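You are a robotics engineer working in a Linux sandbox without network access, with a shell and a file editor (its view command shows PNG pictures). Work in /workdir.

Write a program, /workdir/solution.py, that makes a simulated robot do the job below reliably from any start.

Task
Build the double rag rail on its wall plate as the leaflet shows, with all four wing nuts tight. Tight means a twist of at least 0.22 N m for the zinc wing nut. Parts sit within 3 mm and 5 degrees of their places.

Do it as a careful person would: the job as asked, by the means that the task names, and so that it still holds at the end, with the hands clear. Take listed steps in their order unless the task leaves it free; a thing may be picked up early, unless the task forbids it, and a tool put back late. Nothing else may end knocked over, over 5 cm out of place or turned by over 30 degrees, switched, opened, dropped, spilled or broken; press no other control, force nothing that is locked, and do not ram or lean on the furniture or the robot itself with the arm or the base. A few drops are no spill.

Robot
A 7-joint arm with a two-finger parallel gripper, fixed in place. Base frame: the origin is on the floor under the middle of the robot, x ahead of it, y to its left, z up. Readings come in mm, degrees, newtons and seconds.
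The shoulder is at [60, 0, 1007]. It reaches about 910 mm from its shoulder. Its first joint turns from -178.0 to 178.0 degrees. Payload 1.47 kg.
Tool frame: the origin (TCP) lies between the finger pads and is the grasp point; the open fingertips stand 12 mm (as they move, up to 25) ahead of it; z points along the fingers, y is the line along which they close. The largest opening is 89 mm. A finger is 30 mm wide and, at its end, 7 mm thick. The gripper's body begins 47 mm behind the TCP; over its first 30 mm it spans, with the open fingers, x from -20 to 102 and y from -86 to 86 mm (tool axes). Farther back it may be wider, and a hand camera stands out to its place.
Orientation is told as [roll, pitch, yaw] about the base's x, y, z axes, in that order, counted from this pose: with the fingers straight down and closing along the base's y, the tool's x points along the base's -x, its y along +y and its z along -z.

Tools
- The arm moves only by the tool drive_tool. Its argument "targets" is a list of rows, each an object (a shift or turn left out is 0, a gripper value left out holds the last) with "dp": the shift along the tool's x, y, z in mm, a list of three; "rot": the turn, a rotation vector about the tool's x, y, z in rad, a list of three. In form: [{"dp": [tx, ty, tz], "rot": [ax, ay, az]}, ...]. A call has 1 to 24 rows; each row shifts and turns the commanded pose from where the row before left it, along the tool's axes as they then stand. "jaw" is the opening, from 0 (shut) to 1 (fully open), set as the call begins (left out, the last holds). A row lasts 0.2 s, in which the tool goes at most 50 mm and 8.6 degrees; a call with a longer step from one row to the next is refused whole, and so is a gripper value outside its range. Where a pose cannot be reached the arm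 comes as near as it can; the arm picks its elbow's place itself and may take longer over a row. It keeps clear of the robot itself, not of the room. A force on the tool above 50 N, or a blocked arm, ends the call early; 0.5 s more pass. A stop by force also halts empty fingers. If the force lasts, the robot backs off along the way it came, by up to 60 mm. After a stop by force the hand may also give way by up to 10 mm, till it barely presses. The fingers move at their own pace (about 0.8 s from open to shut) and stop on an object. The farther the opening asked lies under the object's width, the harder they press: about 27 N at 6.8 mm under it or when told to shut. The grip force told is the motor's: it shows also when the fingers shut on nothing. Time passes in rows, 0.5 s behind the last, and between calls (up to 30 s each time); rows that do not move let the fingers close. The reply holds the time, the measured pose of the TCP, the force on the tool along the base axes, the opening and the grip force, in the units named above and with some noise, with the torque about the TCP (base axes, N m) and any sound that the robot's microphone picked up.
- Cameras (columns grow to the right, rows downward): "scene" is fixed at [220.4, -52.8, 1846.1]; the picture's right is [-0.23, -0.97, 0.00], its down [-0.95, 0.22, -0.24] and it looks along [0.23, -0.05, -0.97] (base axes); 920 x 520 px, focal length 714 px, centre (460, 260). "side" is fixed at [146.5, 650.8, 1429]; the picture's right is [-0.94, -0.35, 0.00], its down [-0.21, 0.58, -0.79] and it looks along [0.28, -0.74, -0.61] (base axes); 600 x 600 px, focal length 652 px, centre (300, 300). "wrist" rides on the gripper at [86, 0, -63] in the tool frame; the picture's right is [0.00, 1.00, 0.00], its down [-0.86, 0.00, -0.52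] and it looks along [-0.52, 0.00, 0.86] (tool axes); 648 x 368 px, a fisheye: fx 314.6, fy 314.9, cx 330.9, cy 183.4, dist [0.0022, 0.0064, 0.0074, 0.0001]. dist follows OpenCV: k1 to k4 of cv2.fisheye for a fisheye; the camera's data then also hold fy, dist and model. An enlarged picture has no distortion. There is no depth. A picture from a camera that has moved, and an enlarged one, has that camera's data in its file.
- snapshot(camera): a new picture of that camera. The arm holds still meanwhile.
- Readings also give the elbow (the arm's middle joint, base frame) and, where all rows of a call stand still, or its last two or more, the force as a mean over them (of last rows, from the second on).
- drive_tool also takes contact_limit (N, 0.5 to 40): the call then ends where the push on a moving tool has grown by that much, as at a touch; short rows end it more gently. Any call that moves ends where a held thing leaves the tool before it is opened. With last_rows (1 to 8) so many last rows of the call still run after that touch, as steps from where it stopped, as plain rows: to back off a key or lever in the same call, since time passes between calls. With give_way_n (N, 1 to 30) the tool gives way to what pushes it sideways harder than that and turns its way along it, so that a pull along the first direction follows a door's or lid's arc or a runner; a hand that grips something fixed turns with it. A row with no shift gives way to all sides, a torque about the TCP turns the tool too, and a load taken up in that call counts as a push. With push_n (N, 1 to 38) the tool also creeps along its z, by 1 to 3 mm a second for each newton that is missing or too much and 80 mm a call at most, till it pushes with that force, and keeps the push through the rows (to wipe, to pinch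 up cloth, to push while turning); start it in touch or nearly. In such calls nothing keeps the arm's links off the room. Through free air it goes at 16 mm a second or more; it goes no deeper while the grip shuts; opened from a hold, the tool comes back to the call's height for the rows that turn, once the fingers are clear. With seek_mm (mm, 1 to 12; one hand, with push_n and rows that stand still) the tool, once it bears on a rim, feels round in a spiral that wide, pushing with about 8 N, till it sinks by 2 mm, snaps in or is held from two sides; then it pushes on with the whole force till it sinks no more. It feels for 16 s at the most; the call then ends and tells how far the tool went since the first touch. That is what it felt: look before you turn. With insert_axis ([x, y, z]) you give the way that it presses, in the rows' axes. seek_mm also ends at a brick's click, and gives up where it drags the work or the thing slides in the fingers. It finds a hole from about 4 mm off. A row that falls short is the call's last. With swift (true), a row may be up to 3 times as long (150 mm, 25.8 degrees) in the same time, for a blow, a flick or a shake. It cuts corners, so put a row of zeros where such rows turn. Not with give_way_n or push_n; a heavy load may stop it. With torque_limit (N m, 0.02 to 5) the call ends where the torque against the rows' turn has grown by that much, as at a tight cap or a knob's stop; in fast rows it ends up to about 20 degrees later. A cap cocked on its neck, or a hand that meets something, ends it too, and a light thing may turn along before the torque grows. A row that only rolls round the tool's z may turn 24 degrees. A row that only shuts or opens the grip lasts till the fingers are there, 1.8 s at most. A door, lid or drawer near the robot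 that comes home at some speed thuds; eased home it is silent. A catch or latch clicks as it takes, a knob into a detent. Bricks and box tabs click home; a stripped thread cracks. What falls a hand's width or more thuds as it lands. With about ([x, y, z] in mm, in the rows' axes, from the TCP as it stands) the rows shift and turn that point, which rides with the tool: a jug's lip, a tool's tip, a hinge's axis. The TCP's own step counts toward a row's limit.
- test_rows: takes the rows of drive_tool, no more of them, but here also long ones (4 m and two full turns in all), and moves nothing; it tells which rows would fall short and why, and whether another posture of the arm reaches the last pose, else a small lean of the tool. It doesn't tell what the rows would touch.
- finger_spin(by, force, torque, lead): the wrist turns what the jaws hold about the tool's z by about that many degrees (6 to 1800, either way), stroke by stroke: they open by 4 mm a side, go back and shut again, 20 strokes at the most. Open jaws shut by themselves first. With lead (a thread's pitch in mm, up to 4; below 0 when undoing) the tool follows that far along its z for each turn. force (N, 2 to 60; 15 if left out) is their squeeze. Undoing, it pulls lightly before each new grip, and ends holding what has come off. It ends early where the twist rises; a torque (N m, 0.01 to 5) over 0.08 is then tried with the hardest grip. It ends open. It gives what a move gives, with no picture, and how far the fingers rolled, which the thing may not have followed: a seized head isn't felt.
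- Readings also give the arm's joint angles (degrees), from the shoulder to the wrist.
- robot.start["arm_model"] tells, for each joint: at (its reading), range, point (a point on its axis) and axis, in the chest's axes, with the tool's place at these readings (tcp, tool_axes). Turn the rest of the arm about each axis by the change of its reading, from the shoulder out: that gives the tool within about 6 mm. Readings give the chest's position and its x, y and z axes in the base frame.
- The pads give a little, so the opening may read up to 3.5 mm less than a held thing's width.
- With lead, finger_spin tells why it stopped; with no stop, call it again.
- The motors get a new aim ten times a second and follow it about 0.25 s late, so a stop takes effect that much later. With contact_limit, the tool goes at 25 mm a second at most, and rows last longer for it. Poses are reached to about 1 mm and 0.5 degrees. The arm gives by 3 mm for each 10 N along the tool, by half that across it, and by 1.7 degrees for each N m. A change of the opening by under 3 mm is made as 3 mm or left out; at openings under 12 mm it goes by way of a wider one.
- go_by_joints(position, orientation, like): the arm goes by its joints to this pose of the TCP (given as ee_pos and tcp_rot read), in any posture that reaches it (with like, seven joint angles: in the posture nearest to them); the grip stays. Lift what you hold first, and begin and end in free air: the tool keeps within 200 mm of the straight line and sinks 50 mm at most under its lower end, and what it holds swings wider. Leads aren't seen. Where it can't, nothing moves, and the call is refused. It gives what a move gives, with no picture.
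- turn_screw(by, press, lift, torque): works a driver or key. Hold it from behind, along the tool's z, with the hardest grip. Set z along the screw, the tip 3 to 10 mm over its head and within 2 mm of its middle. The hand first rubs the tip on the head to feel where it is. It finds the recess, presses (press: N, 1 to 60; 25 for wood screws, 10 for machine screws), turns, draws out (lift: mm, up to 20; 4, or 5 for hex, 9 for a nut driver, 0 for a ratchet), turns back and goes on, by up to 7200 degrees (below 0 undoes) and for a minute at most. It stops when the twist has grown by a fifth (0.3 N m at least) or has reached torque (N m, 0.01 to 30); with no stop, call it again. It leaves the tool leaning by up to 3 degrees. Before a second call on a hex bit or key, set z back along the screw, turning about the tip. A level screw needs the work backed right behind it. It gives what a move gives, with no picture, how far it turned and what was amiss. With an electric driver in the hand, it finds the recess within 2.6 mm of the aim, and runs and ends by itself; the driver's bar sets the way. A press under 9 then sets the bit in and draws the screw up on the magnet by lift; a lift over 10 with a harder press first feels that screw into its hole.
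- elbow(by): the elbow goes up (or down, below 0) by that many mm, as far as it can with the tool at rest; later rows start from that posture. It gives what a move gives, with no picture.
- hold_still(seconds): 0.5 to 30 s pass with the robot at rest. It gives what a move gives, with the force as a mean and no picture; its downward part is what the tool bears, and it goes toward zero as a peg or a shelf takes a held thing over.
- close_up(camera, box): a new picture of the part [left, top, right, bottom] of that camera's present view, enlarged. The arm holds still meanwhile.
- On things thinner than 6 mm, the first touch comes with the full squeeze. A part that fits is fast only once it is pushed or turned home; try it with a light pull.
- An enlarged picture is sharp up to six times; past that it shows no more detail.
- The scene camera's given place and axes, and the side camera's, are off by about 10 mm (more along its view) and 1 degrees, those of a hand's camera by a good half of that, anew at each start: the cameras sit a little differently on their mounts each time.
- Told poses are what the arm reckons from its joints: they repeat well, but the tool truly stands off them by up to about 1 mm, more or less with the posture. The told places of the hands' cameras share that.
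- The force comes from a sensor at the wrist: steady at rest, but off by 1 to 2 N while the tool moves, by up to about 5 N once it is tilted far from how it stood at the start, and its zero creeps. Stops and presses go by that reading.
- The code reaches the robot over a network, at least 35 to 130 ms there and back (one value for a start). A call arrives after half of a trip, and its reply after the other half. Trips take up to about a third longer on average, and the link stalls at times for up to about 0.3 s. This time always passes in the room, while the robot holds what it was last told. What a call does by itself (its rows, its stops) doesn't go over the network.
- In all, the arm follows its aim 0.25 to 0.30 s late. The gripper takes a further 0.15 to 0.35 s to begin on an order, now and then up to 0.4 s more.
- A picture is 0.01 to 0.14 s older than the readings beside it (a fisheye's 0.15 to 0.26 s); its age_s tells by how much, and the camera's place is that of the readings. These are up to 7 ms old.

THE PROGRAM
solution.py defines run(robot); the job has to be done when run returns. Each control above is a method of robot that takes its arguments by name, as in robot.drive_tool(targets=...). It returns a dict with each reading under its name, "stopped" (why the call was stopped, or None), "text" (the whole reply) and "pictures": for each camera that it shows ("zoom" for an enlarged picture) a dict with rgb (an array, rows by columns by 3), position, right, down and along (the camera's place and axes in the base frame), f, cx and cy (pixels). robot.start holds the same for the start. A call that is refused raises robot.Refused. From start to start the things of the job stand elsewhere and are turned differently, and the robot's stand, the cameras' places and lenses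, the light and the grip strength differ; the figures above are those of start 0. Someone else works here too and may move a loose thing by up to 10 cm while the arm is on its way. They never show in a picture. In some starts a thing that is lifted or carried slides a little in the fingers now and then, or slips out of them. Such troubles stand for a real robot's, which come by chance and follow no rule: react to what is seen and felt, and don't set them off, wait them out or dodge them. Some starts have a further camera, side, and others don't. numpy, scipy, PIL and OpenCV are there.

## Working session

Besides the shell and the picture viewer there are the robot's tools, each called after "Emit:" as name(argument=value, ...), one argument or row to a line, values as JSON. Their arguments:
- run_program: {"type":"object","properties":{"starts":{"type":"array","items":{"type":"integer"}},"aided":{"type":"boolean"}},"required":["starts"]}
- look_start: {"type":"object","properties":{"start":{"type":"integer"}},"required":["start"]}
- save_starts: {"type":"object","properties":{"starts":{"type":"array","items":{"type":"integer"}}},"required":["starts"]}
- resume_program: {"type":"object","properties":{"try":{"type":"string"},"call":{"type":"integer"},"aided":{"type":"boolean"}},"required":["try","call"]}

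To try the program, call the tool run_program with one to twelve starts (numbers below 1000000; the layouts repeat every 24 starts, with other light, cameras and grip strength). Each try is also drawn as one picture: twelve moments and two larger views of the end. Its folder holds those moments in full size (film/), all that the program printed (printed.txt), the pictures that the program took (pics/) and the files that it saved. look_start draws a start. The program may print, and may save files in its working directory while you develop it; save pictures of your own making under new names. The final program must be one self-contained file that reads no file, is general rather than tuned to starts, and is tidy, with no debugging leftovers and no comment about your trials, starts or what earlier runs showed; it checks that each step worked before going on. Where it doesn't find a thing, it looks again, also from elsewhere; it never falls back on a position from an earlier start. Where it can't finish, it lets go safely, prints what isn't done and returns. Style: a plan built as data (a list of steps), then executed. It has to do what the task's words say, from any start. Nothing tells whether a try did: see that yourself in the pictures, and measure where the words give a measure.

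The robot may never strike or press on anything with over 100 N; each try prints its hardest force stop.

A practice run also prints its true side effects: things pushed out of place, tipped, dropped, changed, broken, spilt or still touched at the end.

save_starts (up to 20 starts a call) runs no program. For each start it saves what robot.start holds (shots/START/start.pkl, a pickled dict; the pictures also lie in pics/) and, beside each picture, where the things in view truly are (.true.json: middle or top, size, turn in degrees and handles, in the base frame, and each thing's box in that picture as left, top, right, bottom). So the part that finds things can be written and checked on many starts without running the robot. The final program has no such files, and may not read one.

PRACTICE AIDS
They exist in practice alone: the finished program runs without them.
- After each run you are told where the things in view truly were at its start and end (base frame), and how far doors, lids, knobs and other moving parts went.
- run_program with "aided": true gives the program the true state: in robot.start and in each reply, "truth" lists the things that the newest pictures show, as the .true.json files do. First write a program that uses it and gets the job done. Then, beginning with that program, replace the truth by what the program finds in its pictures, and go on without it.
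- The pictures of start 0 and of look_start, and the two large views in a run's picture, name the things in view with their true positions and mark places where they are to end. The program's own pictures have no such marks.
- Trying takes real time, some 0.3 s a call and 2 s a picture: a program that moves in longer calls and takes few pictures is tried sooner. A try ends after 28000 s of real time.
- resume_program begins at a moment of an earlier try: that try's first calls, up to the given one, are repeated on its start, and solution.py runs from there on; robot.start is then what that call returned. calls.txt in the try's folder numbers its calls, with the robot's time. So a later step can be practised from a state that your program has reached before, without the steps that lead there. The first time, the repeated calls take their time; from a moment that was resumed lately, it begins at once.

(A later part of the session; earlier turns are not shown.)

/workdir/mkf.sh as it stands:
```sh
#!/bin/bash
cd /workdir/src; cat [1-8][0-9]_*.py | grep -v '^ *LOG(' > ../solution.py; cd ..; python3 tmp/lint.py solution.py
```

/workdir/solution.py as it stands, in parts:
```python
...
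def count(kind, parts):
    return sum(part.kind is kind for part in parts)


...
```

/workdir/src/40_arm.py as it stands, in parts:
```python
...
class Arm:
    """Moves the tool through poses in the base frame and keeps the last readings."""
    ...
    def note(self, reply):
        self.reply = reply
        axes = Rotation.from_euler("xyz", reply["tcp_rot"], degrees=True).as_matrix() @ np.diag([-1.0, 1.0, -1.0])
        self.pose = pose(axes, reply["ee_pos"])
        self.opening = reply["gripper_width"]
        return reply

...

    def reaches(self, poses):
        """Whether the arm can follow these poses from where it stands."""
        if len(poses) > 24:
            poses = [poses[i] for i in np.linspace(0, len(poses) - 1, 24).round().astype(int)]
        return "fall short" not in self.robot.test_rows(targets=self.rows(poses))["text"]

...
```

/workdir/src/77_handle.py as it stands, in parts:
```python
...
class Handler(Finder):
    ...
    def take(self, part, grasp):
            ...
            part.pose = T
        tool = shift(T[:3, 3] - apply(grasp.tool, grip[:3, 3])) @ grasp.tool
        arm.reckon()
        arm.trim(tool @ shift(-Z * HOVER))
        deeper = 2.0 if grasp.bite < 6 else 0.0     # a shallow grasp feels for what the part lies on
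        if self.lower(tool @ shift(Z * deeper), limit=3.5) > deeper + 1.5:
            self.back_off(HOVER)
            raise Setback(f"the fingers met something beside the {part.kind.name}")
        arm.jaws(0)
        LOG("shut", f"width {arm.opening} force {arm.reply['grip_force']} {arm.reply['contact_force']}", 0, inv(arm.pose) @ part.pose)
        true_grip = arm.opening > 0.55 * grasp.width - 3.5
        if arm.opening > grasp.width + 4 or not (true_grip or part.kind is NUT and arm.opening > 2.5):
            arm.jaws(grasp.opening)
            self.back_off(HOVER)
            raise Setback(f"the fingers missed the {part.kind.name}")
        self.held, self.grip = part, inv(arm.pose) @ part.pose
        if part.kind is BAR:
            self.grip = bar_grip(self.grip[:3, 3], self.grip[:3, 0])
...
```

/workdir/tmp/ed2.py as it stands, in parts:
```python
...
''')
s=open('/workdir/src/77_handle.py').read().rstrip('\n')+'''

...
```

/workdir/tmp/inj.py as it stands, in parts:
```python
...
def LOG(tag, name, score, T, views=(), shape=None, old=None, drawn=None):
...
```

```bash
cd /workdir; cat src/75_grasp.py; cat > tmp/probe3.py <<'P'
def show(tag, r):
    print(tag, r["ee_pos"], r["tcp_rot"], "F", r["contact_force"], "T", r["ft_torque"], "w", r["gripper_width"], r["grip_force"], r.get("stopped"))
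def run(robot):
    show("start", robot.start)
    show("shut", robot.drive_tool(targets=[{}], jaw=0.0))
    robot.close_up(camera="wrist", box=[230, 170, 430, 368])
P
cp tmp/probe3.py solution.py
```

```text
# ---------------------------------------------------------------------------
# Choosing a grasp or a push
# ---------------------------------------------------------------------------

HOVER = 55.0    # from how far the fingers come in
AWKWARD = 12.0  # the cost of a grasp that may well fail
LEANS = [(0, 0), (12, 0), (-12, 0), (0, 12), (0, -12), (24, 0), (-24, 0), (0, 24), (0, -24), (40, 0), (55, 0)]


@dataclass
class Hold:
    """A way to take a part, but for how deep the fingers go and how wide they open."""
    axes: np.ndarray        # of the tool
    centre: np.ndarray      # a point in the middle plane of the pads
    closing: np.ndarray     # the normal of the faces that the pads meet

    def is_like(self, other):
        return norm(self.centre - other.centre) < 7 and np.abs(self.axes - other.axes).max() < 0.14


@dataclass
class Grasp:
    hold: Hold
    tool: np.ndarray
    opening: float
    width: float
    bite: float
    cost: float


def square_to(closing, down):
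    """The tool's axes for closing along one vector and pointing as near along another as can be."""
    down = unit(down - closing * np.dot(down, closing))
    return pose(np.column_stack([np.cross(closing, down), closing, down]))


def long_holds(part):
    """Holds across a block or a bar, with their costs."""
    if part.kind is BAR:
        closing, slides = levelled(part.pose)[:3, 1], (0, -20, 20, -45, 45)
        rolls = {0: 0, -10: 0.1, 10: 0.1, -20: 0.3, 20: 0.3}
    else:
        closing, slides = min(part.pose[:3, 1:3].T, key=lambda axis: abs(axis[2])), (0, -14, 14, -28, 28, -42, 42)
        rolls = {0: 0, -9: 2.0, 9: 2.0, -17: 2.6, 17: 2.6, -25: 3.4, 25: 3.4}
    along = part.pose[:3, 0]
    down = np.cross(along, closing) * -np.sign(np.cross(along, closing)[2])
    for side, pitch, roll, slide in itertools.product((1, -1), (0, -10, 10, -20, 20, -30, 30), rolls, slides):
        axes = square_to(side * closing, down) @ turn(Y * pitch) @ turn(X * roll)
        yield (abs(pitch) / 25 + rolls[roll] + abs(slide) / 50,
               Hold(axes, part.place + along * slide, closing))


def nut_holds(part):
    """An upright nut is taken by its hub, any other by its wing tips; if need be, anyhow."""
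    wings, faces, axis = part.pose[:3, :3].T
    for side, pitch in itertools.product((1, -1), (0, -10, 10, -20, 20, -30, 30, 45)):
        if part.upright:
            yield abs(pitch) / 5, Hold(square_to(side * faces, -axis) @ turn(Y * pitch), part.place, faces)
        if abs(wings[2]) < 0.75:
            for level, swivel, inset in itertools.product((1, 0.5, 0), (0, -12, 12), (8, 5, 0, -5, -8)):
                closing = unit(wings * [1, 1, 1 - level])
                axes = square_to(side * closing, -Z) @ turn(Y * pitch) @ turn(Z * swivel)
                askew = angle_between(closing, wings)
                if askew < 23 and (level == 1 or abs(wings[2]) > 0.1):
                    yield (abs(pitch) / 15 + abs(swivel) / 12 + askew / 60 + abs(inset) / 20 + 8 * part.upright,
                           Hold(axes, part.place + axis * 4.5 + axes[:3, 0] * inset, axes[:3, 1]))
    for angle, (pitch, roll), slide in itertools.product(range(0, 360, 15), LEANS, (0, -9, 9)):
        axes = upright_tool(None, angle) @ turn([roll, pitch, 0])
        askew = min(angle_between(axes[:3, 1], sign * line) for sign in (1, -1) for line in (wings, faces, axis))
        if askew < 40:
            yield (AWKWARD + askew / 15 + (abs(pitch) + abs(roll)) / 20 + abs(slide) / 15,
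                   Hold(axes, part.place + axes[:3, 0] * slide, axes[:3, 1]))


def fit_fingers(scene, part, hold):
    """The best grasp of this hold for which the hand has room, or None; it costs what it falls short of the ideal."""
    skin = (apply(part.pose, part.kind.skin) - hold.centre) @ hold.axes[:3, :3]
    column = skin[np.abs(skin[:, 0]) < 16]
    out = column @ (hold.closing @ hold.axes[:3, :3])
    rim = max(column[side * out > (side * out).max() - 0.35, 2].min() for side in (1, -1))
    for bite in np.arange(part.kind.bite, 2.4 if part.kind is NUT else 3.4, -0.75):
        between = column[column[:, 2] < rim + bite, 1]
        middle, width = (between.max() + between.min()) / 2, np.ptp(between)
        tool = shift(hold.centre) @ hold.axes @ shift([0, middle, rim + bite - tip_reach(width)])
        if scene.room([tool], width, part) < -0.6:
            continue
        for spare in (6.0, 4.0, 2.5) if bite > 5 else (4.0, 2.5):
            way = [tool @ shift(-Z * back) for back in (0, 8, 20, 40, HOVER)]
            if scene.room(way, width + 2 * spare, part) >= 0:
                shortfall = 4 * (1 - bite / part.kind.bite) ** 2 + (6 - spare) / 8
                return Grasp(hold, tool, width + 2 * spare, width, bite, shortfall)
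    return None


def ways_down(kind, grip, width):
    """How a part held like this can be set down on a bare top, as costs and poses of the tool over the spot.

    Right side up is best; it may be let go at some slant, from which it falls to its rest. Else it is
    laid gently on its side, to be taken anew, or stood on its end so that it tips over the right way.
    If nothing else will do, it is let go just as it is held.
    """
    along, side, up = grip[:3, :3].T
    back = -Z if kind is NUT else unit(along * along[2] - Z)
    rests = [(0, top, 28 if kind is NUT else 40) for top in (up, -up)[:1 + kind.two_sided]]
    rests += [(9, back, 0)]
    if kind is NUT:
        rests += [(cost, apply(turn(along * way * tilt), up), 0) for way in (1, -1)
                  for cost, tilt in ((4.5, 94), (5, 125), (5.3, 145), (6.2, 158))]
    else:
        rests += [(4.5, side, 8), (4.5, -side, 8)]
        rests += [(7, unit(end + 0.25 * up), 0) for end in (along, -along) if not kind.two_sided]
    hand, needed = hand_points(round(width + 10))
    for cost, top, most in rests:
        for slant in np.arange(0, min(most, angle_between(top, back)) + 1, 4):
            axes = inv(frame(None, apply(turn(unit(np.cross(top, back)) * slant), top), along))
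            underside = apply(axes @ grip, kind.skin)[:, 2].min()
            fall = max(0.0, underside - (hand @ axes[2, :3] - needed).min() + 0.1)
            if fall < 3.5 or top is back:
                lift = Z * (fall - underside) - apply(axes, grip[:3, 3]) * [1, 1, 0]
                yield cost + slant / 20 + fall * (1 if cost else 0.3), shift(lift) @ axes


def grasps(scene, arm, part, tried, most, enough=10):
    """The best grasps for a part, by cost and up to most.

    After tries in vain, holds like those cost more, and so do grasps of a nut that leave no room for error.
    """
    holds = [(cost + 2.5 * strain ** 2 + abs(arm.polar(T)[5]) / 900 + sum(map(hold.is_like, tried)), hold)
             for cost, hold in (nut_holds if part.kind is NUT else long_holds)(part)
             for T in [shift(hold.centre) @ hold.axes @ shift(-Z * 20)]
             for strain in [arm.strain(T)] if strain < 1.15]
    found = []
    for cost, hold in sorted(holds, key=lambda pair: pair[0]):
        if cost >= most or sum(grasp.cost <= cost for grasp in found) >= enough:
            break
        grasp = fit_fingers(scene, part, hold)
        if grasp:
            if not part.upright:
                ways = ways_down(part.kind, inv(grasp.tool) @ part.pose, grasp.width)
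                cost += min((extra for extra, _ in ways), default=AWKWARD)
            if part.kind is NUT and tried:
                astray = [shift(way) @ grasp.tool for way in 3 * spokes(Z, 6)]
                cost += 2.5 * len(tried) * (scene.room(astray, grasp.opening, part) < -0.3)
            grasp.cost += cost
            found.append(grasp)
    return cheapest((grasp.cost, grasp) for grasp in found if grasp.cost < most)


def ways_out(scene, part):
    """Shifts along which a part can slide over what it lies on; those to the freest places come first."""
    others = scene.others(part)
    skin = apply(part.pose, part.kind.skin[::7])
    slab = skin * [1, 1, 0] + Z * (skin[:, 2].min() + 7)
    funnel = np.vstack([slab[::9] + out * radius + Z * height for out in spokes(Z, 12)
                        for radius, height in ((12, 0), (24, 0), (45, 30), (70, 55), (95, 70))])
    options = []
    for angle, length in itertools.product(range(0, 360, 15), (25, 50, 90, 140, 200)):
        way = bearing(heading(scene.plate[:3, 0]) + angle) * length
        track = np.vstack([slab + way * share for share in np.linspace(0, 1, length // 5)[1:]])
        x, y, _ = apply(inv(scene.board), part.place + way)
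        if scene.distance(track, others).min() > -1 and y > 15 - BOARD_SIZE[1] / 2 and abs(x) < 470:
            options.append((np.mean(scene.distance(funnel + way, others) < 6) + length / 4000, way))
    return cheapest(options)


def pushers(scene, arm, part, way):
    """Poses of the tool from which the shut fingers have room to push a part along that way."""
    skin, ahead = apply(part.pose, part.kind.skin), unit(way)
    floor, top = skin[:, 2].min(), skin[:, 2].max()
    levels = [level for level in (floor + 2.5, BOARD_Z + 2) if floor + 2 < level < top - 1]
    for (pitch, roll), yaw, level, aside in itertools.product(LEANS, range(0, 360, 90), levels, (0, -5, 5)):
        axes = upright_tool(None, heading(way) + yaw) @ turn([roll, pitch, 0])
        points = apply(axes, hand_points(0)[0])
        tips = points[points[:, 2] < points[:, 2].min() + 12]
        back = (tips @ ahead).max() - ((skin - part.place) @ ahead).min() + 3
        place = (part.place - tips.mean(0) + ahead * (tips.mean(0) @ ahead - back)) * [1, 1, 0]
        tool = shift(place + np.cross(Z, ahead) * aside + Z * (level - tips[:, 2].min())) @ axes
        path = [shift(way * share) @ tool for share in np.linspace(0, 1, 2 + int(norm(way) / 12))]
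        exits = [T @ shift(-Z * up) for T in (tool, path[-1]) for up in (10, 25, HOVER)]
        if arm.strain(tool) < 1 and all(scene.room([T], 0, part) >= 0 for T in path + exits):
            yield tool
```

Emit:
resume_program(
  try="051_start283",
  call=1015,
)

```text
start 283: the program ran to its end; ended at 1569 s after 2 calls; force stops 1, the hardest at 147 N; side effects: rr nut0 is still touched; picture: runs/053_start283/film.png
truly, at the start (base frame, mm): wall plate middle [516.0, 276.0, 791.0], turned -45.0 degrees; spacer block middle [384.0, 524.0, 759.0], turned 106.0 degrees; lower saddle middle [279.0, 582.0, 755.0], turned 49.0 degrees; upper clamp middle [262.0, 375.0, 756.0], turned 81.0 degrees; steel strap middle [186.0, 419.0, 760.0], turned -45.0 degrees; rail bar middle [437.0, 197.0, 760.0], turned -45.0 degrees; spacer block middle [846.0, 49.0, 757.0], turned 37.0 degrees; lower saddle middle [701.0, 161.0, 756.0], turned 142.0 degrees; upper clamp middle [712.0, 87.0, 756.0], turned -45.0 degrees; steel strap middle [660.0, -54.0, 760.0], turned -45.0 degrees; rail bar middle [396.0, 156.0, 760.0], turned -45.0 degrees; zinc wing nut middle [374.0, 112.0, 748.0], turned -104.0 degrees; zinc wing nut middle [185.0, 334.0, 757.0], turned -19.0 degrees; zinc wing nut middle [644.0, 16.0, 757.0], turned -35.0 degrees; zinc wing nut middle [733.0, 52.0, 757.0], turned 24.0 degrees; rail board middle [474.0, 233.0, 749.0], turned -45.0 degrees
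truly, at the end (base frame, mm): wall plate middle [514.0, 274.0, 791.0], turned -45.0 degrees; spacer block middle [593.0, 197.0, 780.0], turned 135.0 degrees; lower saddle middle [593.0, 196.0, 797.0], turned -45.0 degrees; upper clamp middle [593.0, 196.0, 812.0], turned 135.0 degrees; steel strap middle [437.0, 353.0, 822.0], turned -45.0 degrees; rail bar middle [529.0, 289.0, 805.0], turned -45.0 degrees; spacer block middle [437.0, 353.0, 780.0], turned 135.0 degrees; lower saddle middle [437.0, 353.0, 797.0], turned 135.0 degrees; upper clamp middle [437.0, 353.0, 812.0], turned -45.0 degrees; steel strap middle [593.0, 197.0, 822.0], turned -46.0 degrees; rail bar middle [501.0, 260.0, 805.0], turned -45.0 degrees; zinc wing nut middle [371.0, 111.0, 748.0], turned -119.0 degrees; zinc wing nut middle [562.0, 166.0, 834.0], turned -149.0 degrees; zinc wing nut middle [467.0, 382.0, 834.0], turned -128.0 degrees; zinc wing nut middle [406.0, 322.0, 834.0], turned -120.0 degrees; rail board middle [474.0, 233.0, 749.0], turned -45.0 degrees
start [370.3, 107.7, 771.3] [0.1, 12.1, -119.9] F [-0.4, -0.7, 1.2] T [0.08, -0.02, -0.03] w 32.3 0.0 stopped in row 2: the force on the tool changed by as much as was asked; the commanded pose now lies on the row's line, as far along as the tool got
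shut [373.1, 108.1, 774.8] [0.1, 12.1, -119.8] F [-0.5, 0.0, 0.1] T [0.07, -0.02, -0.02] w 10.5 26.9 stopped in row 1: the force on the tool passed its limit at 147 N (the readings are from after the stop); the commanded pose is now the measured one
```

```bash
cd /workdir; cp tmp/final_v3.py solution.py
```

```text
(no output)
```

```bash
cd /workdir; cat > tmp/probe4.py <<'P'
def show(tag, r):
    print(tag, r["ee_pos"], r["tcp_rot"], "F", r["contact_force"], "T", r["ft_torque"], "w", r["gripper_width"], r["grip_force"], r.get("stopped"))
def run(robot):
    show("start", robot.start)
    robot.close_up(camera="wrist", box=[250, 200, 410, 350])
    for w in (28, 24, 20, 16, 12, 0):
        show(w, robot.drive_tool(targets=[{}], jaw=w / 88.8))
        robot.close_up(camera="wrist", box=[250, 200, 410, 350])
P
cp tmp/probe4.py solution.py
```

```text
(no output)
```

Emit:
resume_program(
  try="051_start283",
  call=1015,
)

```text
start 283: the program ran to its end; ended at 1577 s after 13 calls; force stops 0; side effects: rr nut0 is still touched; picture: runs/054_start283/film.png
truly, at the start (base frame, mm): wall plate middle [516.0, 276.0, 791.0], turned -45.0 degrees; spacer block middle [384.0, 524.0, 759.0], turned 106.0 degrees; lower saddle middle [279.0, 582.0, 755.0], turned 49.0 degrees; upper clamp middle [262.0, 375.0, 756.0], turned 81.0 degrees; steel strap middle [186.0, 419.0, 760.0], turned -45.0 degrees; rail bar middle [437.0, 197.0, 760.0], turned -45.0 degrees; spacer block middle [846.0, 49.0, 757.0], turned 37.0 degrees; lower saddle middle [701.0, 161.0, 756.0], turned 142.0 degrees; upper clamp middle [712.0, 87.0, 756.0], turned -45.0 degrees; steel strap middle [660.0, -54.0, 760.0], turned -45.0 degrees; rail bar middle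 [396.0, 156.0, 760.0], turned -45.0 degrees; zinc wing nut middle [374.0, 112.0, 748.0], turned -104.0 degrees; zinc wing nut middle [185.0, 334.0, 757.0], turned -19.0 degrees; zinc wing nut middle [644.0, 16.0, 757.0], turned -35.0 degrees; zinc wing nut middle [733.0, 52.0, 757.0], turned 24.0 degrees; rail board middle [474.0, 233.0, 749.0], turned -45.0 degrees
truly, at the end (base frame, mm): wall plate middle [514.0, 274.0, 791.0], turned -45.0 degrees; spacer block middle [593.0, 197.0, 780.0], turned 135.0 degrees; lower saddle middle [593.0, 196.0, 797.0], turned -45.0 degrees; upper clamp middle [593.0, 196.0, 812.0], turned 135.0 degrees; steel strap middle [437.0, 353.0, 822.0], turned -45.0 degrees; rail bar middle [529.0, 289.0, 805.0], turned -45.0 degrees; spacer block middle [437.0, 353.0, 780.0], turned 135.0 degrees; lower saddle middle [437.0, 353.0, 797.0], turned 135.0 degrees; upper clamp middle [437.0, 353.0, 812.0], turned -45.0 degrees; steel strap middle [593.0, 197.0, 822.0], turned -46.0 degrees; rail bar middle [501.0, 260.0, 805.0], turned -45.0 degrees; zinc wing nut middle [369.0, 112.0, 748.0], turned -119.0 degrees; zinc wing nut middle [562.0, 166.0, 834.0], turned -149.0 degrees; zinc wing nut middle [467.0, 382.0, 834.0], turned -128.0 degrees; zinc wing nut middle [406.0, 322.0, 834.0], turned -120.0 degrees; rail board middle [474.0, 233.0, 749.0], turned -45.0 degrees
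start [370.3, 107.7, 771.3] [0.1, 12.1, -119.9] F [-0.4, -0.7, 1.2] T [0.08, -0.02, -0.03] w 32.3 0.0 stopped in row 2: the force on the tool changed by as much as was asked; the commanded pose now lies on the row's line, as far along as the tool got
28 [370.5, 107.6, 771.4] [0.2, 12.1, -119.9] F [0.4, -0.9, 0.6] T [0.06, -0.02, -0.04] w 28.3 0.2 None
24 [370.0, 107.7, 771.5] [0.0, 12.0, -119.9] F [-0.3, -0.5, 0.5] T [0.09, 0.0, -0.02] w 23.5 0.0 None
20 [370.5, 107.7, 772.3] [-0.1, 12.1, -119.9] F [-0.5, -1.0, 3.3] T [0.11, 0.03, -0.01] w 20.4 0.1 None
16 [370.9, 107.5, 774.1] [-0.3, 12.5, -119.9] F [-0.4, -0.6, 1.3] T [0.11, 0.02, -0.02] w 16.0 0.2 stopped in row 1: the held thing left the tool; the commanded pose is now the measured one
12 [370.9, 107.4, 774.2] [-0.3, 12.5, -119.9] F [-0.3, -0.7, 0.5] T [0.07, 0.0, -0.02] w 12.0 0.0 None
0 [371.0, 107.3, 774.4] [-0.3, 12.5, -119.9] F [-0.2, -1.0, 1.3] T [0.07, 0.01, -0.01] w 10.1 27.2 None
```

```bash
cd /workdir; cp tmp/final_v3.py solution.py; python3 - <<'P'
import cv2,glob,numpy as np
d=sorted(glob.glob('runs/0*_start283'))[-1]
fs=sorted(glob.glob(d+'/pics/*_zoom.png'),key=lambda f:int(f.split('/')[-1].split('_')[0]))[-7:]
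ims=[cv2.resize(cv2.imread(f),(380,356),interpolation=cv2.INTER_AREA) for f in fs]
ims+=[np.zeros_like(ims[0])]*(8-len(ims))
cv2.imwrite('tmp/steps.png',np.vstack([np.hstack(ims[:4]),np.hstack(ims[4:])]))
P
```

```text
(no output)
```

View /workdir/tmp/steps.png

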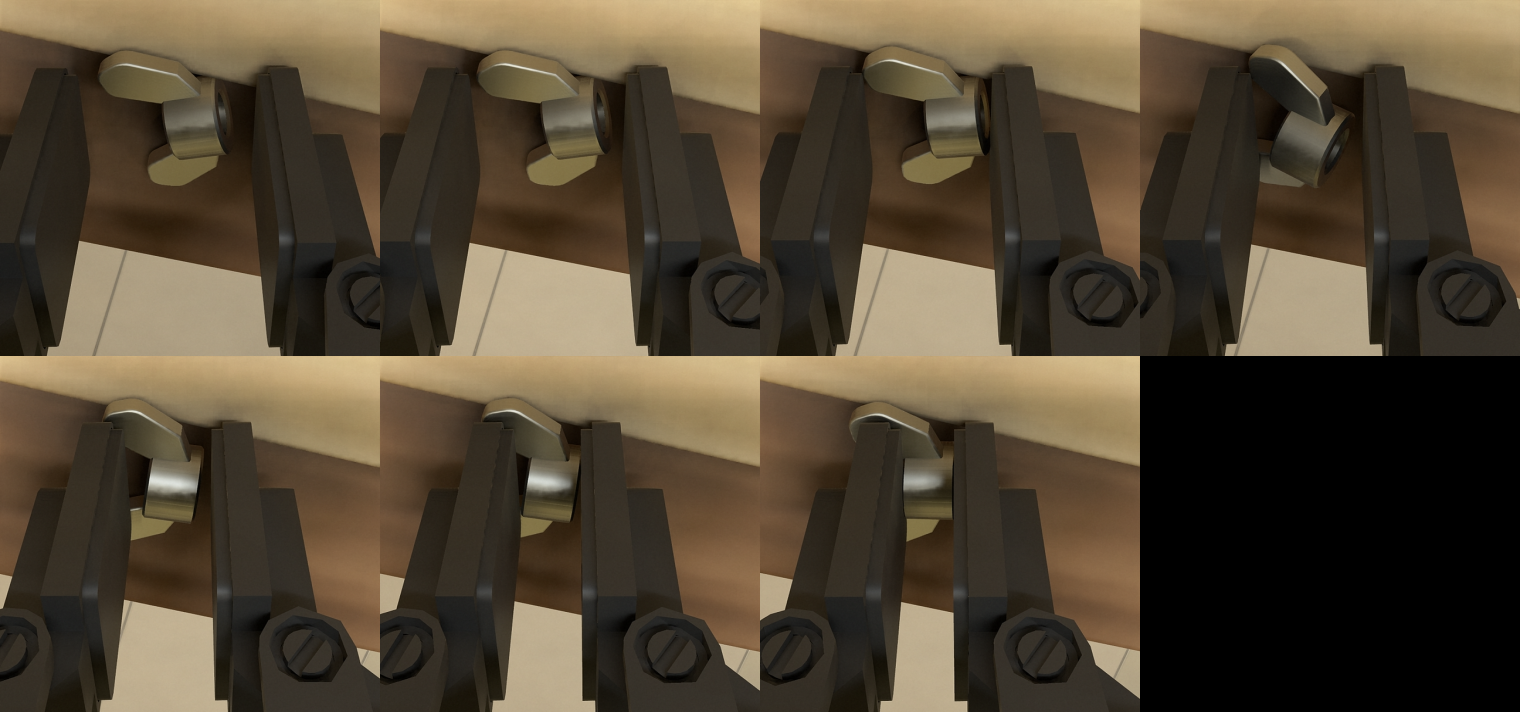

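```bash
cd /workdir; cat > tmp/probe5.py <<'P'
FIRST = 5.3
def run(robot):
    r = robot.drive_tool(targets=[{}], jaw=(robot.start["gripper_width"] - FIRST) / 88.8)
    before, seen = 1e9, []
    while 6 < r["gripper_width"] < before - 1.5:
        before = r["gripper_width"]
        r = robot.drive_tool(targets=[{}], jaw=(before - 4) / 88.8)
        seen.append((r["gripper_width"], r["ee_pos"][2], r["contact_force"][2], (r["stopped"] or "")[18:70]))
    r = robot.drive_tool(targets=[{}], jaw=0.0)
    print(FIRST, seen, r["gripper_width"], r["stopped"])
P
cp tmp/probe5.py solution.py
```

```text
(no output)
```

Emit:
resume_program(
  try="051_start283",
  call=1015,
)

```text
start 283: the program ran to its end; ended at 1574 s after 5 calls; force stops 0; side effects: rr nut0 is still touched; picture: runs/055_start283/film.png
truly, at the start (base frame, mm): wall plate middle [516.0, 276.0, 791.0], turned -45.0 degrees; spacer block middle [384.0, 524.0, 759.0], turned 106.0 degrees; lower saddle middle [279.0, 582.0, 755.0], turned 49.0 degrees; upper clamp middle [262.0, 375.0, 756.0], turned 81.0 degrees; steel strap middle [186.0, 419.0, 760.0], turned -45.0 degrees; rail bar middle [437.0, 197.0, 760.0], turned -45.0 degrees; spacer block middle [846.0, 49.0, 757.0], turned 37.0 degrees; lower saddle middle [701.0, 161.0, 756.0], turned 142.0 degrees; upper clamp middle [712.0, 87.0, 756.0], turned -45.0 degrees; steel strap middle [660.0, -54.0, 760.0], turned -45.0 degrees; rail bar middle [396.0, 156.0, 760.0], turned -45.0 degrees; zinc wing nut middle [374.0, 112.0, 748.0], turned -104.0 degrees; zinc wing nut middle [185.0, 334.0, 757.0], turned -19.0 degrees; zinc wing nut middle [644.0, 16.0, 757.0], turned -35.0 degrees; zinc wing nut middle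 [733.0, 52.0, 757.0], turned 24.0 degrees; rail board middle [474.0, 233.0, 749.0], turned -45.0 degrees
truly, at the end (base frame, mm): wall plate middle [514.0, 274.0, 791.0], turned -45.0 degrees; spacer block middle [593.0, 197.0, 780.0], turned 135.0 degrees; lower saddle middle [593.0, 196.0, 797.0], turned -45.0 degrees; upper clamp middle [593.0, 196.0, 812.0], turned 135.0 degrees; steel strap middle [437.0, 353.0, 822.0], turned -45.0 degrees; rail bar middle [529.0, 289.0, 805.0], turned -45.0 degrees; spacer block middle [437.0, 353.0, 780.0], turned 135.0 degrees; lower saddle middle [437.0, 353.0, 797.0], turned 135.0 degrees; upper clamp middle [437.0, 353.0, 812.0], turned -45.0 degrees; steel strap middle [593.0, 197.0, 822.0], turned -46.0 degrees; rail bar middle [501.0, 260.0, 805.0], turned -45.0 degrees; zinc wing nut middle [373.0, 112.0, 748.0], turned -123.0 degrees; zinc wing nut middle [562.0, 166.0, 834.0], turned -149.0 degrees; zinc wing nut middle [467.0, 382.0, 834.0], turned -128.0 degrees; zinc wing nut middle [406.0, 322.0, 834.0], turned -120.0 degrees; rail board middle [474.0, 233.0, 749.0], turned -45.0 degrees
5.3 [(23.1, 771.5, 0.5, ''), (19.1, 771.7, 1.2, ''), (19.1, 771.9, 1.2, '')] 19.1 None
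```

```bash
cd /workdir; sed 's/^FIRST = 5.3/FIRST = 6.3/' tmp/probe5.py > solution.py
```

```text
(no output)
```

Emit:
resume_program(
  try="051_start283",
  call=1015,
)

```text
start 283: the program ran to its end; ended at 1576 s after 7 calls; force stops 1, the hardest at 50 N; side effects: rr nut0 is still touched; picture: runs/056_start283/film.png
truly, at the start (base frame, mm): wall plate middle [516.0, 276.0, 791.0], turned -45.0 degrees; spacer block middle [384.0, 524.0, 759.0], turned 106.0 degrees; lower saddle middle [279.0, 582.0, 755.0], turned 49.0 degrees; upper clamp middle [262.0, 375.0, 756.0], turned 81.0 degrees; steel strap middle [186.0, 419.0, 760.0], turned -45.0 degrees; rail bar middle [437.0, 197.0, 760.0], turned -45.0 degrees; spacer block middle [846.0, 49.0, 757.0], turned 37.0 degrees; lower saddle middle [701.0, 161.0, 756.0], turned 142.0 degrees; upper clamp middle [712.0, 87.0, 756.0], turned -45.0 degrees; steel strap middle [660.0, -54.0, 760.0], turned -45.0 degrees; rail bar middle [396.0, 156.0, 760.0], turned -45.0 degrees; zinc wing nut middle [374.0, 112.0, 748.0], turned -104.0 degrees; zinc wing nut middle [185.0, 334.0, 757.0], turned -19.0 degrees; zinc wing nut middle [644.0, 16.0, 757.0], turned -35.0 degrees; zinc wing nut middle [733.0, 52.0, 757.0], turned 24.0 degrees; rail board middle [474.0, 233.0, 749.0], turned -45.0 degrees
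truly, at the end (base frame, mm): wall plate middle [514.0, 274.0, 791.0], turned -45.0 degrees; spacer block middle [593.0, 197.0, 780.0], turned 135.0 degrees; lower saddle middle [593.0, 196.0, 797.0], turned -45.0 degrees; upper clamp middle [593.0, 196.0, 812.0], turned 135.0 degrees; steel strap middle [437.0, 353.0, 822.0], turned -45.0 degrees; rail bar middle [529.0, 289.0, 805.0], turned -45.0 degrees; spacer block middle [437.0, 353.0, 780.0], turned 135.0 degrees; lower saddle middle [437.0, 353.0, 797.0], turned 135.0 degrees; upper clamp middle [437.0, 353.0, 812.0], turned -45.0 degrees; steel strap middle [593.0, 197.0, 822.0], turned -46.0 degrees; rail bar middle [501.0, 260.0, 805.0], turned -45.0 degrees; zinc wing nut middle [370.0, 113.0, 748.0], turned -121.0 degrees; zinc wing nut middle [562.0, 166.0, 834.0], turned -149.0 degrees; zinc wing nut middle [467.0, 382.0, 834.0], turned -128.0 degrees; zinc wing nut middle [406.0, 322.0, 834.0], turned -120.0 degrees; rail board middle [474.0, 233.0, 749.0], turned -45.0 degrees
6.3 [(22.5, 771.5, 0.2, ''), (18.5, 773.5, 3.4, 'the force on the tool passed its limit at 50 N (the '), (14.5, 773.8, 4.8, ''), (10.5, 774.0, 8.9, ''), (10.5, 774.0, 8.1, '')] 10.5 None
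```

```bash
cd /workdir; sed 's/^FIRST = 5.3/FIRST = 7.3/' tmp/probe5.py > solution.py
```

```text
(no output)
```

Emit:
resume_program(
  try="051_start283",
  call=1015,
)

```text
start 283: the program ran to its end; ended at 1575 s after 6 calls; force stops 0; side effects: rr nut0 is still touched; picture: runs/057_start283/film.png
truly, at the start (base frame, mm): wall plate middle [516.0, 276.0, 791.0], turned -45.0 degrees; spacer block middle [384.0, 524.0, 759.0], turned 106.0 degrees; lower saddle middle [279.0, 582.0, 755.0], turned 49.0 degrees; upper clamp middle [262.0, 375.0, 756.0], turned 81.0 degrees; steel strap middle [186.0, 419.0, 760.0], turned -45.0 degrees; rail bar middle [437.0, 197.0, 760.0], turned -45.0 degrees; spacer block middle [846.0, 49.0, 757.0], turned 37.0 degrees; lower saddle middle [701.0, 161.0, 756.0], turned 142.0 degrees; upper clamp middle [712.0, 87.0, 756.0], turned -45.0 degrees; steel strap middle [660.0, -54.0, 760.0], turned -45.0 degrees; rail bar middle [396.0, 156.0, 760.0], turned -45.0 degrees; zinc wing nut middle [374.0, 112.0, 748.0], turned -104.0 degrees; zinc wing nut middle [185.0, 334.0, 757.0], turned -19.0 degrees; zinc wing nut middle [644.0, 16.0, 757.0], turned -35.0 degrees; zinc wing nut middle [733.0, 52.0, 757.0], turned 24.0 degrees; rail board middle [474.0, 233.0, 749.0], turned -45.0 degrees
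truly, at the end (base frame, mm): wall plate middle [514.0, 274.0, 791.0], turned -45.0 degrees; spacer block middle [593.0, 197.0, 780.0], turned 135.0 degrees; lower saddle middle [593.0, 196.0, 797.0], turned -45.0 degrees; upper clamp middle [593.0, 196.0, 812.0], turned 135.0 degrees; steel strap middle [437.0, 353.0, 822.0], turned -45.0 degrees; rail bar middle [529.0, 289.0, 805.0], turned -45.0 degrees; spacer block middle [437.0, 353.0, 780.0], turned 135.0 degrees; lower saddle middle [437.0, 353.0, 797.0], turned 135.0 degrees; upper clamp middle [437.0, 353.0, 812.0], turned -45.0 degrees; steel strap middle [593.0, 197.0, 822.0], turned -46.0 degrees; rail bar middle [501.0, 260.0, 805.0], turned -45.0 degrees; zinc wing nut middle [369.0, 112.0, 748.0], turned -122.0 degrees; zinc wing nut middle [562.0, 166.0, 834.0], turned -149.0 degrees; zinc wing nut middle [467.0, 382.0, 834.0], turned -128.0 degrees; zinc wing nut middle [406.0, 322.0, 834.0], turned -120.0 degrees; rail board middle [474.0, 233.0, 749.0], turned -45.0 degrees
7.3 [(22.1, 772.6, 5.6, ''), (16.0, 773.5, 10.8, ''), (10.5, 774.1, 15.1, ''), (10.5, 774.1, 16.0, '')] 10.5 None
```

```bash
cd /workdir; cp tmp/final_v3.py solution.py
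```

```text
(no output)
```

```bash
cd /workdir; python3 - <<'P'
p='src/40_arm.py'; s=open(p).read()
a='''    def reaches(self, poses):
'''
assert s.count(a)==1
s=s.replace(a,'''    def pinch(self):
        """Shuts the fingers by small steps, so that one that rides up on a slanting part does not jolt the hand."""
        for opening in np.arange(self.opening - 3.2, 1.0, -3.2):
            self.jaws(opening)
            if self.opening > opening + 6:      # they have met the part and press with all their force
                break
        self.jaws(0)

'''+a)
open(p,'w').write(s)
p='src/77_handle.py'; s=open(p).read()
a='''        arm.jaws(0)
        LOG("shut"'''
assert s.count(a)==1
s=s.replace(a,'''        arm.pinch()
        LOG("shut"''')
open(p,'w').write(s)
P
./mkf.sh; cp solution.py tmp/final_v4.py; diff tmp/final_v3.py tmp/final_v4.py
cat > tmp/tail6.py <<'P'

FIRST = 0
def run(robot):
    arm = Arm.__new__(Arm); arm.robot = robot; arm.note(robot.start); arm.aim = arm.pose
    if FIRST: arm.jaws(arm.opening - FIRST)
    seen, jaws = [], arm.jaws
    def logged(opening):
        jaws(opening); r = arm.reply
        seen.append((round(float(opening), 1), arm.opening, r["ee_pos"][2], r["grip_force"], (r["stopped"] or "")[18:65]))
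    arm.jaws = logged
    arm.pinch()
    print(FIRST, seen)
P
cat tmp/final_v4.py tmp/tail6.py > solution.py
```

```text
lines 2229 False
646a647,654
>     def pinch(self):
>         """Shuts the fingers by small steps, so that one that rides up on a slanting part does not jolt the hand."""
>         for opening in np.arange(self.opening - 3.2, 1.0, -3.2):
>             self.jaws(opening)
>             if self.opening > opening + 6:      # they have met the part and press with all their force
>                 break
>         self.jaws(0)
> 
1651c1659
<         arm.jaws(0)
---
>         arm.pinch()
```

Emit:
resume_program(
  try="051_start283",
  call=1015,
)

```text
start 283: the program ran to its end; ended at 1578 s after 8 calls; force stops 0; side effects: rr nut0 is still touched; picture: runs/058_start283/film.png
truly, at the start (base frame, mm): wall plate middle [516.0, 276.0, 791.0], turned -45.0 degrees; spacer block middle [384.0, 524.0, 759.0], turned 106.0 degrees; lower saddle middle [279.0, 582.0, 755.0], turned 49.0 degrees; upper clamp middle [262.0, 375.0, 756.0], turned 81.0 degrees; steel strap middle [186.0, 419.0, 760.0], turned -45.0 degrees; rail bar middle [437.0, 197.0, 760.0], turned -45.0 degrees; spacer block middle [846.0, 49.0, 757.0], turned 37.0 degrees; lower saddle middle [701.0, 161.0, 756.0], turned 142.0 degrees; upper clamp middle [712.0, 87.0, 756.0], turned -45.0 degrees; steel strap middle [660.0, -54.0, 760.0], turned -45.0 degrees; rail bar middle [396.0, 156.0, 760.0], turned -45.0 degrees; zinc wing nut middle [374.0, 112.0, 748.0], turned -104.0 degrees; zinc wing nut middle [185.0, 334.0, 757.0], turned -19.0 degrees; zinc wing nut middle [644.0, 16.0, 757.0], turned -35.0 degrees; zinc wing nut middle [733.0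, 52.0, 757.0], turned 24.0 degrees; rail board middle [474.0, 233.0, 749.0], turned -45.0 degrees
truly, at the end (base frame, mm): wall plate middle [514.0, 274.0, 791.0], turned -45.0 degrees; spacer block middle [593.0, 197.0, 780.0], turned 135.0 degrees; lower saddle middle [593.0, 196.0, 797.0], turned -45.0 degrees; upper clamp middle [593.0, 196.0, 812.0], turned 135.0 degrees; steel strap middle [437.0, 353.0, 822.0], turned -45.0 degrees; rail bar middle [529.0, 289.0, 805.0], turned -45.0 degrees; spacer block middle [437.0, 353.0, 780.0], turned 135.0 degrees; lower saddle middle [437.0, 353.0, 797.0], turned 135.0 degrees; upper clamp middle [437.0, 353.0, 812.0], turned -45.0 degrees; steel strap middle [593.0, 197.0, 822.0], turned -46.0 degrees; rail bar middle [501.0, 260.0, 805.0], turned -45.0 degrees; zinc wing nut middle [373.0, 112.0, 748.0], turned -125.0 degrees; zinc wing nut middle [562.0, 166.0, 834.0], turned -149.0 degrees; zinc wing nut middle [467.0, 382.0, 834.0], turned -128.0 degrees; zinc wing nut middle [406.0, 322.0, 834.0], turned -120.0 degrees; rail board middle [474.0, 233.0, 749.0], turned -45.0 degrees
0 [(29.1, 29.6, 771.4, 0.2, ''), (25.9, 25.6, 771.5, 0.2, ''), (22.7, 22.5, 771.5, 0.1, ''), (19.5, 19.5, 771.6, 0.3, ''), (16.3, 18.9, 772.0, 14.8, ''), (13.1, 18.9, 771.9, 26.6, ''), (9.9, 18.9, 771.9, 27.0, ''), (0.0, 18.9, 771.9, 26.5, '')]
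```

```bash
cd /workdir; cat tmp/final_v4.py tmp/tail6.py | sed 's/^FIRST = 0/FIRST = 4.3/' > solution.py
```

```text
(no output)
```

Emit:
resume_program(
  try="051_start283",
  call=1015,
)

```text
start 283: the program ran to its end; ended at 1578 s after 9 calls; force stops 0; side effects: rr nut0 is still touched; picture: runs/059_start283/film.png
truly, at the start (base frame, mm): wall plate middle [516.0, 276.0, 791.0], turned -45.0 degrees; spacer block middle [384.0, 524.0, 759.0], turned 106.0 degrees; lower saddle middle [279.0, 582.0, 755.0], turned 49.0 degrees; upper clamp middle [262.0, 375.0, 756.0], turned 81.0 degrees; steel strap middle [186.0, 419.0, 760.0], turned -45.0 degrees; rail bar middle [437.0, 197.0, 760.0], turned -45.0 degrees; spacer block middle [846.0, 49.0, 757.0], turned 37.0 degrees; lower saddle middle [701.0, 161.0, 756.0], turned 142.0 degrees; upper clamp middle [712.0, 87.0, 756.0], turned -45.0 degrees; steel strap middle [660.0, -54.0, 760.0], turned -45.0 degrees; rail bar middle [396.0, 156.0, 760.0], turned -45.0 degrees; zinc wing nut middle [374.0, 112.0, 748.0], turned -104.0 degrees; zinc wing nut middle [185.0, 334.0, 757.0], turned -19.0 degrees; zinc wing nut middle [644.0, 16.0, 757.0], turned -35.0 degrees; zinc wing nut middle [733.0, 52.0, 757.0], turned 24.0 degrees; rail board middle [474.0, 233.0, 749.0], turned -45.0 degrees
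truly, at the end (base frame, mm): wall plate middle [514.0, 274.0, 791.0], turned -45.0 degrees; spacer block middle [593.0, 197.0, 780.0], turned 135.0 degrees; lower saddle middle [593.0, 196.0, 797.0], turned -45.0 degrees; upper clamp middle [593.0, 196.0, 812.0], turned 135.0 degrees; steel strap middle [437.0, 353.0, 822.0], turned -45.0 degrees; rail bar middle [529.0, 289.0, 805.0], turned -45.0 degrees; spacer block middle [437.0, 353.0, 780.0], turned 135.0 degrees; lower saddle middle [437.0, 353.0, 797.0], turned 135.0 degrees; upper clamp middle [437.0, 353.0, 812.0], turned -45.0 degrees; steel strap middle [593.0, 197.0, 822.0], turned -46.0 degrees; rail bar middle [501.0, 260.0, 805.0], turned -45.0 degrees; zinc wing nut middle [370.0, 114.0, 748.0], turned -142.0 degrees; zinc wing nut middle [562.0, 166.0, 834.0], turned -149.0 degrees; zinc wing nut middle [467.0, 382.0, 834.0], turned -128.0 degrees; zinc wing nut middle [406.0, 322.0, 834.0], turned -120.0 degrees; rail board middle [474.0, 233.0, 749.0], turned -45.0 degrees
4.3 [(25.1, 25.6, 771.5, 0.2, ''), (21.9, 22.5, 771.6, 0.0, ''), (18.7, 19.5, 771.7, 2.7, ''), (15.5, 19.1, 771.8, 14.5, ''), (12.3, 14.1, 773.7, 16.8, ''), (9.1, 14.1, 773.7, 17.5, ''), (5.9, 14.1, 773.7, 17.0, ''), (0.0, 14.1, 773.7, 17.6, '')]
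```

```bash
cd /workdir; cat tmp/final_v4.py tmp/tail6.py | sed 's/^FIRST = 0/FIRST = 5.3/' > solution.py
```

```text
(no output)
```

Emit:
resume_program(
  try="051_start283",
  call=1015,
)

```text
start 283: the program ran to its end; ended at 1581 s after 10 calls; force stops 0; side effects: rr nut0 is still touched; picture: runs/060_start283/film.png
truly, at the start (base frame, mm): wall plate middle [516.0, 276.0, 791.0], turned -45.0 degrees; spacer block middle [384.0, 524.0, 759.0], turned 106.0 degrees; lower saddle middle [279.0, 582.0, 755.0], turned 49.0 degrees; upper clamp middle [262.0, 375.0, 756.0], turned 81.0 degrees; steel strap middle [186.0, 419.0, 760.0], turned -45.0 degrees; rail bar middle [437.0, 197.0, 760.0], turned -45.0 degrees; spacer block middle [846.0, 49.0, 757.0], turned 37.0 degrees; lower saddle middle [701.0, 161.0, 756.0], turned 142.0 degrees; upper clamp middle [712.0, 87.0, 756.0], turned -45.0 degrees; steel strap middle [660.0, -54.0, 760.0], turned -45.0 degrees; rail bar middle [396.0, 156.0, 760.0], turned -45.0 degrees; zinc wing nut middle [374.0, 112.0, 748.0], turned -104.0 degrees; zinc wing nut middle [185.0, 334.0, 757.0], turned -19.0 degrees; zinc wing nut middle [644.0, 16.0, 757.0], turned -35.0 degrees; zinc wing nut middle [733.0, 52.0, 757.0], turned 24.0 degrees; rail board middle [474.0, 233.0, 749.0], turned -45.0 degrees
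truly, at the end (base frame, mm): wall plate middle [514.0, 274.0, 791.0], turned -45.0 degrees; spacer block middle [593.0, 197.0, 780.0], turned 135.0 degrees; lower saddle middle [593.0, 196.0, 797.0], turned -45.0 degrees; upper clamp middle [593.0, 196.0, 812.0], turned 135.0 degrees; steel strap middle [437.0, 353.0, 822.0], turned -45.0 degrees; rail bar middle [529.0, 289.0, 805.0], turned -45.0 degrees; spacer block middle [437.0, 353.0, 780.0], turned 135.0 degrees; lower saddle middle [437.0, 353.0, 797.0], turned 135.0 degrees; upper clamp middle [437.0, 353.0, 812.0], turned -45.0 degrees; steel strap middle [593.0, 197.0, 822.0], turned -46.0 degrees; rail bar middle [501.0, 260.0, 805.0], turned -45.0 degrees; zinc wing nut middle [370.0, 113.0, 748.0], turned -120.0 degrees; zinc wing nut middle [562.0, 166.0, 834.0], turned -149.0 degrees; zinc wing nut middle [467.0, 382.0, 834.0], turned -128.0 degrees; zinc wing nut middle [406.0, 322.0, 834.0], turned -120.0 degrees; rail board middle [474.0, 233.0, 749.0], turned -45.0 degrees
5.3 [(24.3, 24.4, 771.6, 0.0, ''), (21.1, 21.2, 771.9, 0.5, ''), (17.9, 18.5, 773.6, 0.0, 'the held thing left the tool; the commanded pos'), (14.7, 14.7, 773.4, 1.1, ''), (11.5, 10.1, 774.2, 11.6, ''), (8.3, 10.1, 774.2, 16.6, ''), (5.1, 10.1, 774.2, 22.1, ''), (1.9, 10.1, 774.2, 21.9, ''), (0.0, 10.1, 774.2, 21.6, '')]
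```

```bash
cd /workdir; cp tmp/final_v4.py solution.py
```

```text
(no output)
```

```bash
cd /workdir; cmp solution.py tmp/final_v4.py && echo final-v4-in-place; tail -3 solution.py
```

```text
final-v4-in-place
        fitter.stand_clear()
        print("Not done: " + "; ".join(step[0] for step in steps) + "." if steps else
              "The rag rail is built, and all four wing nuts are tight.")
```

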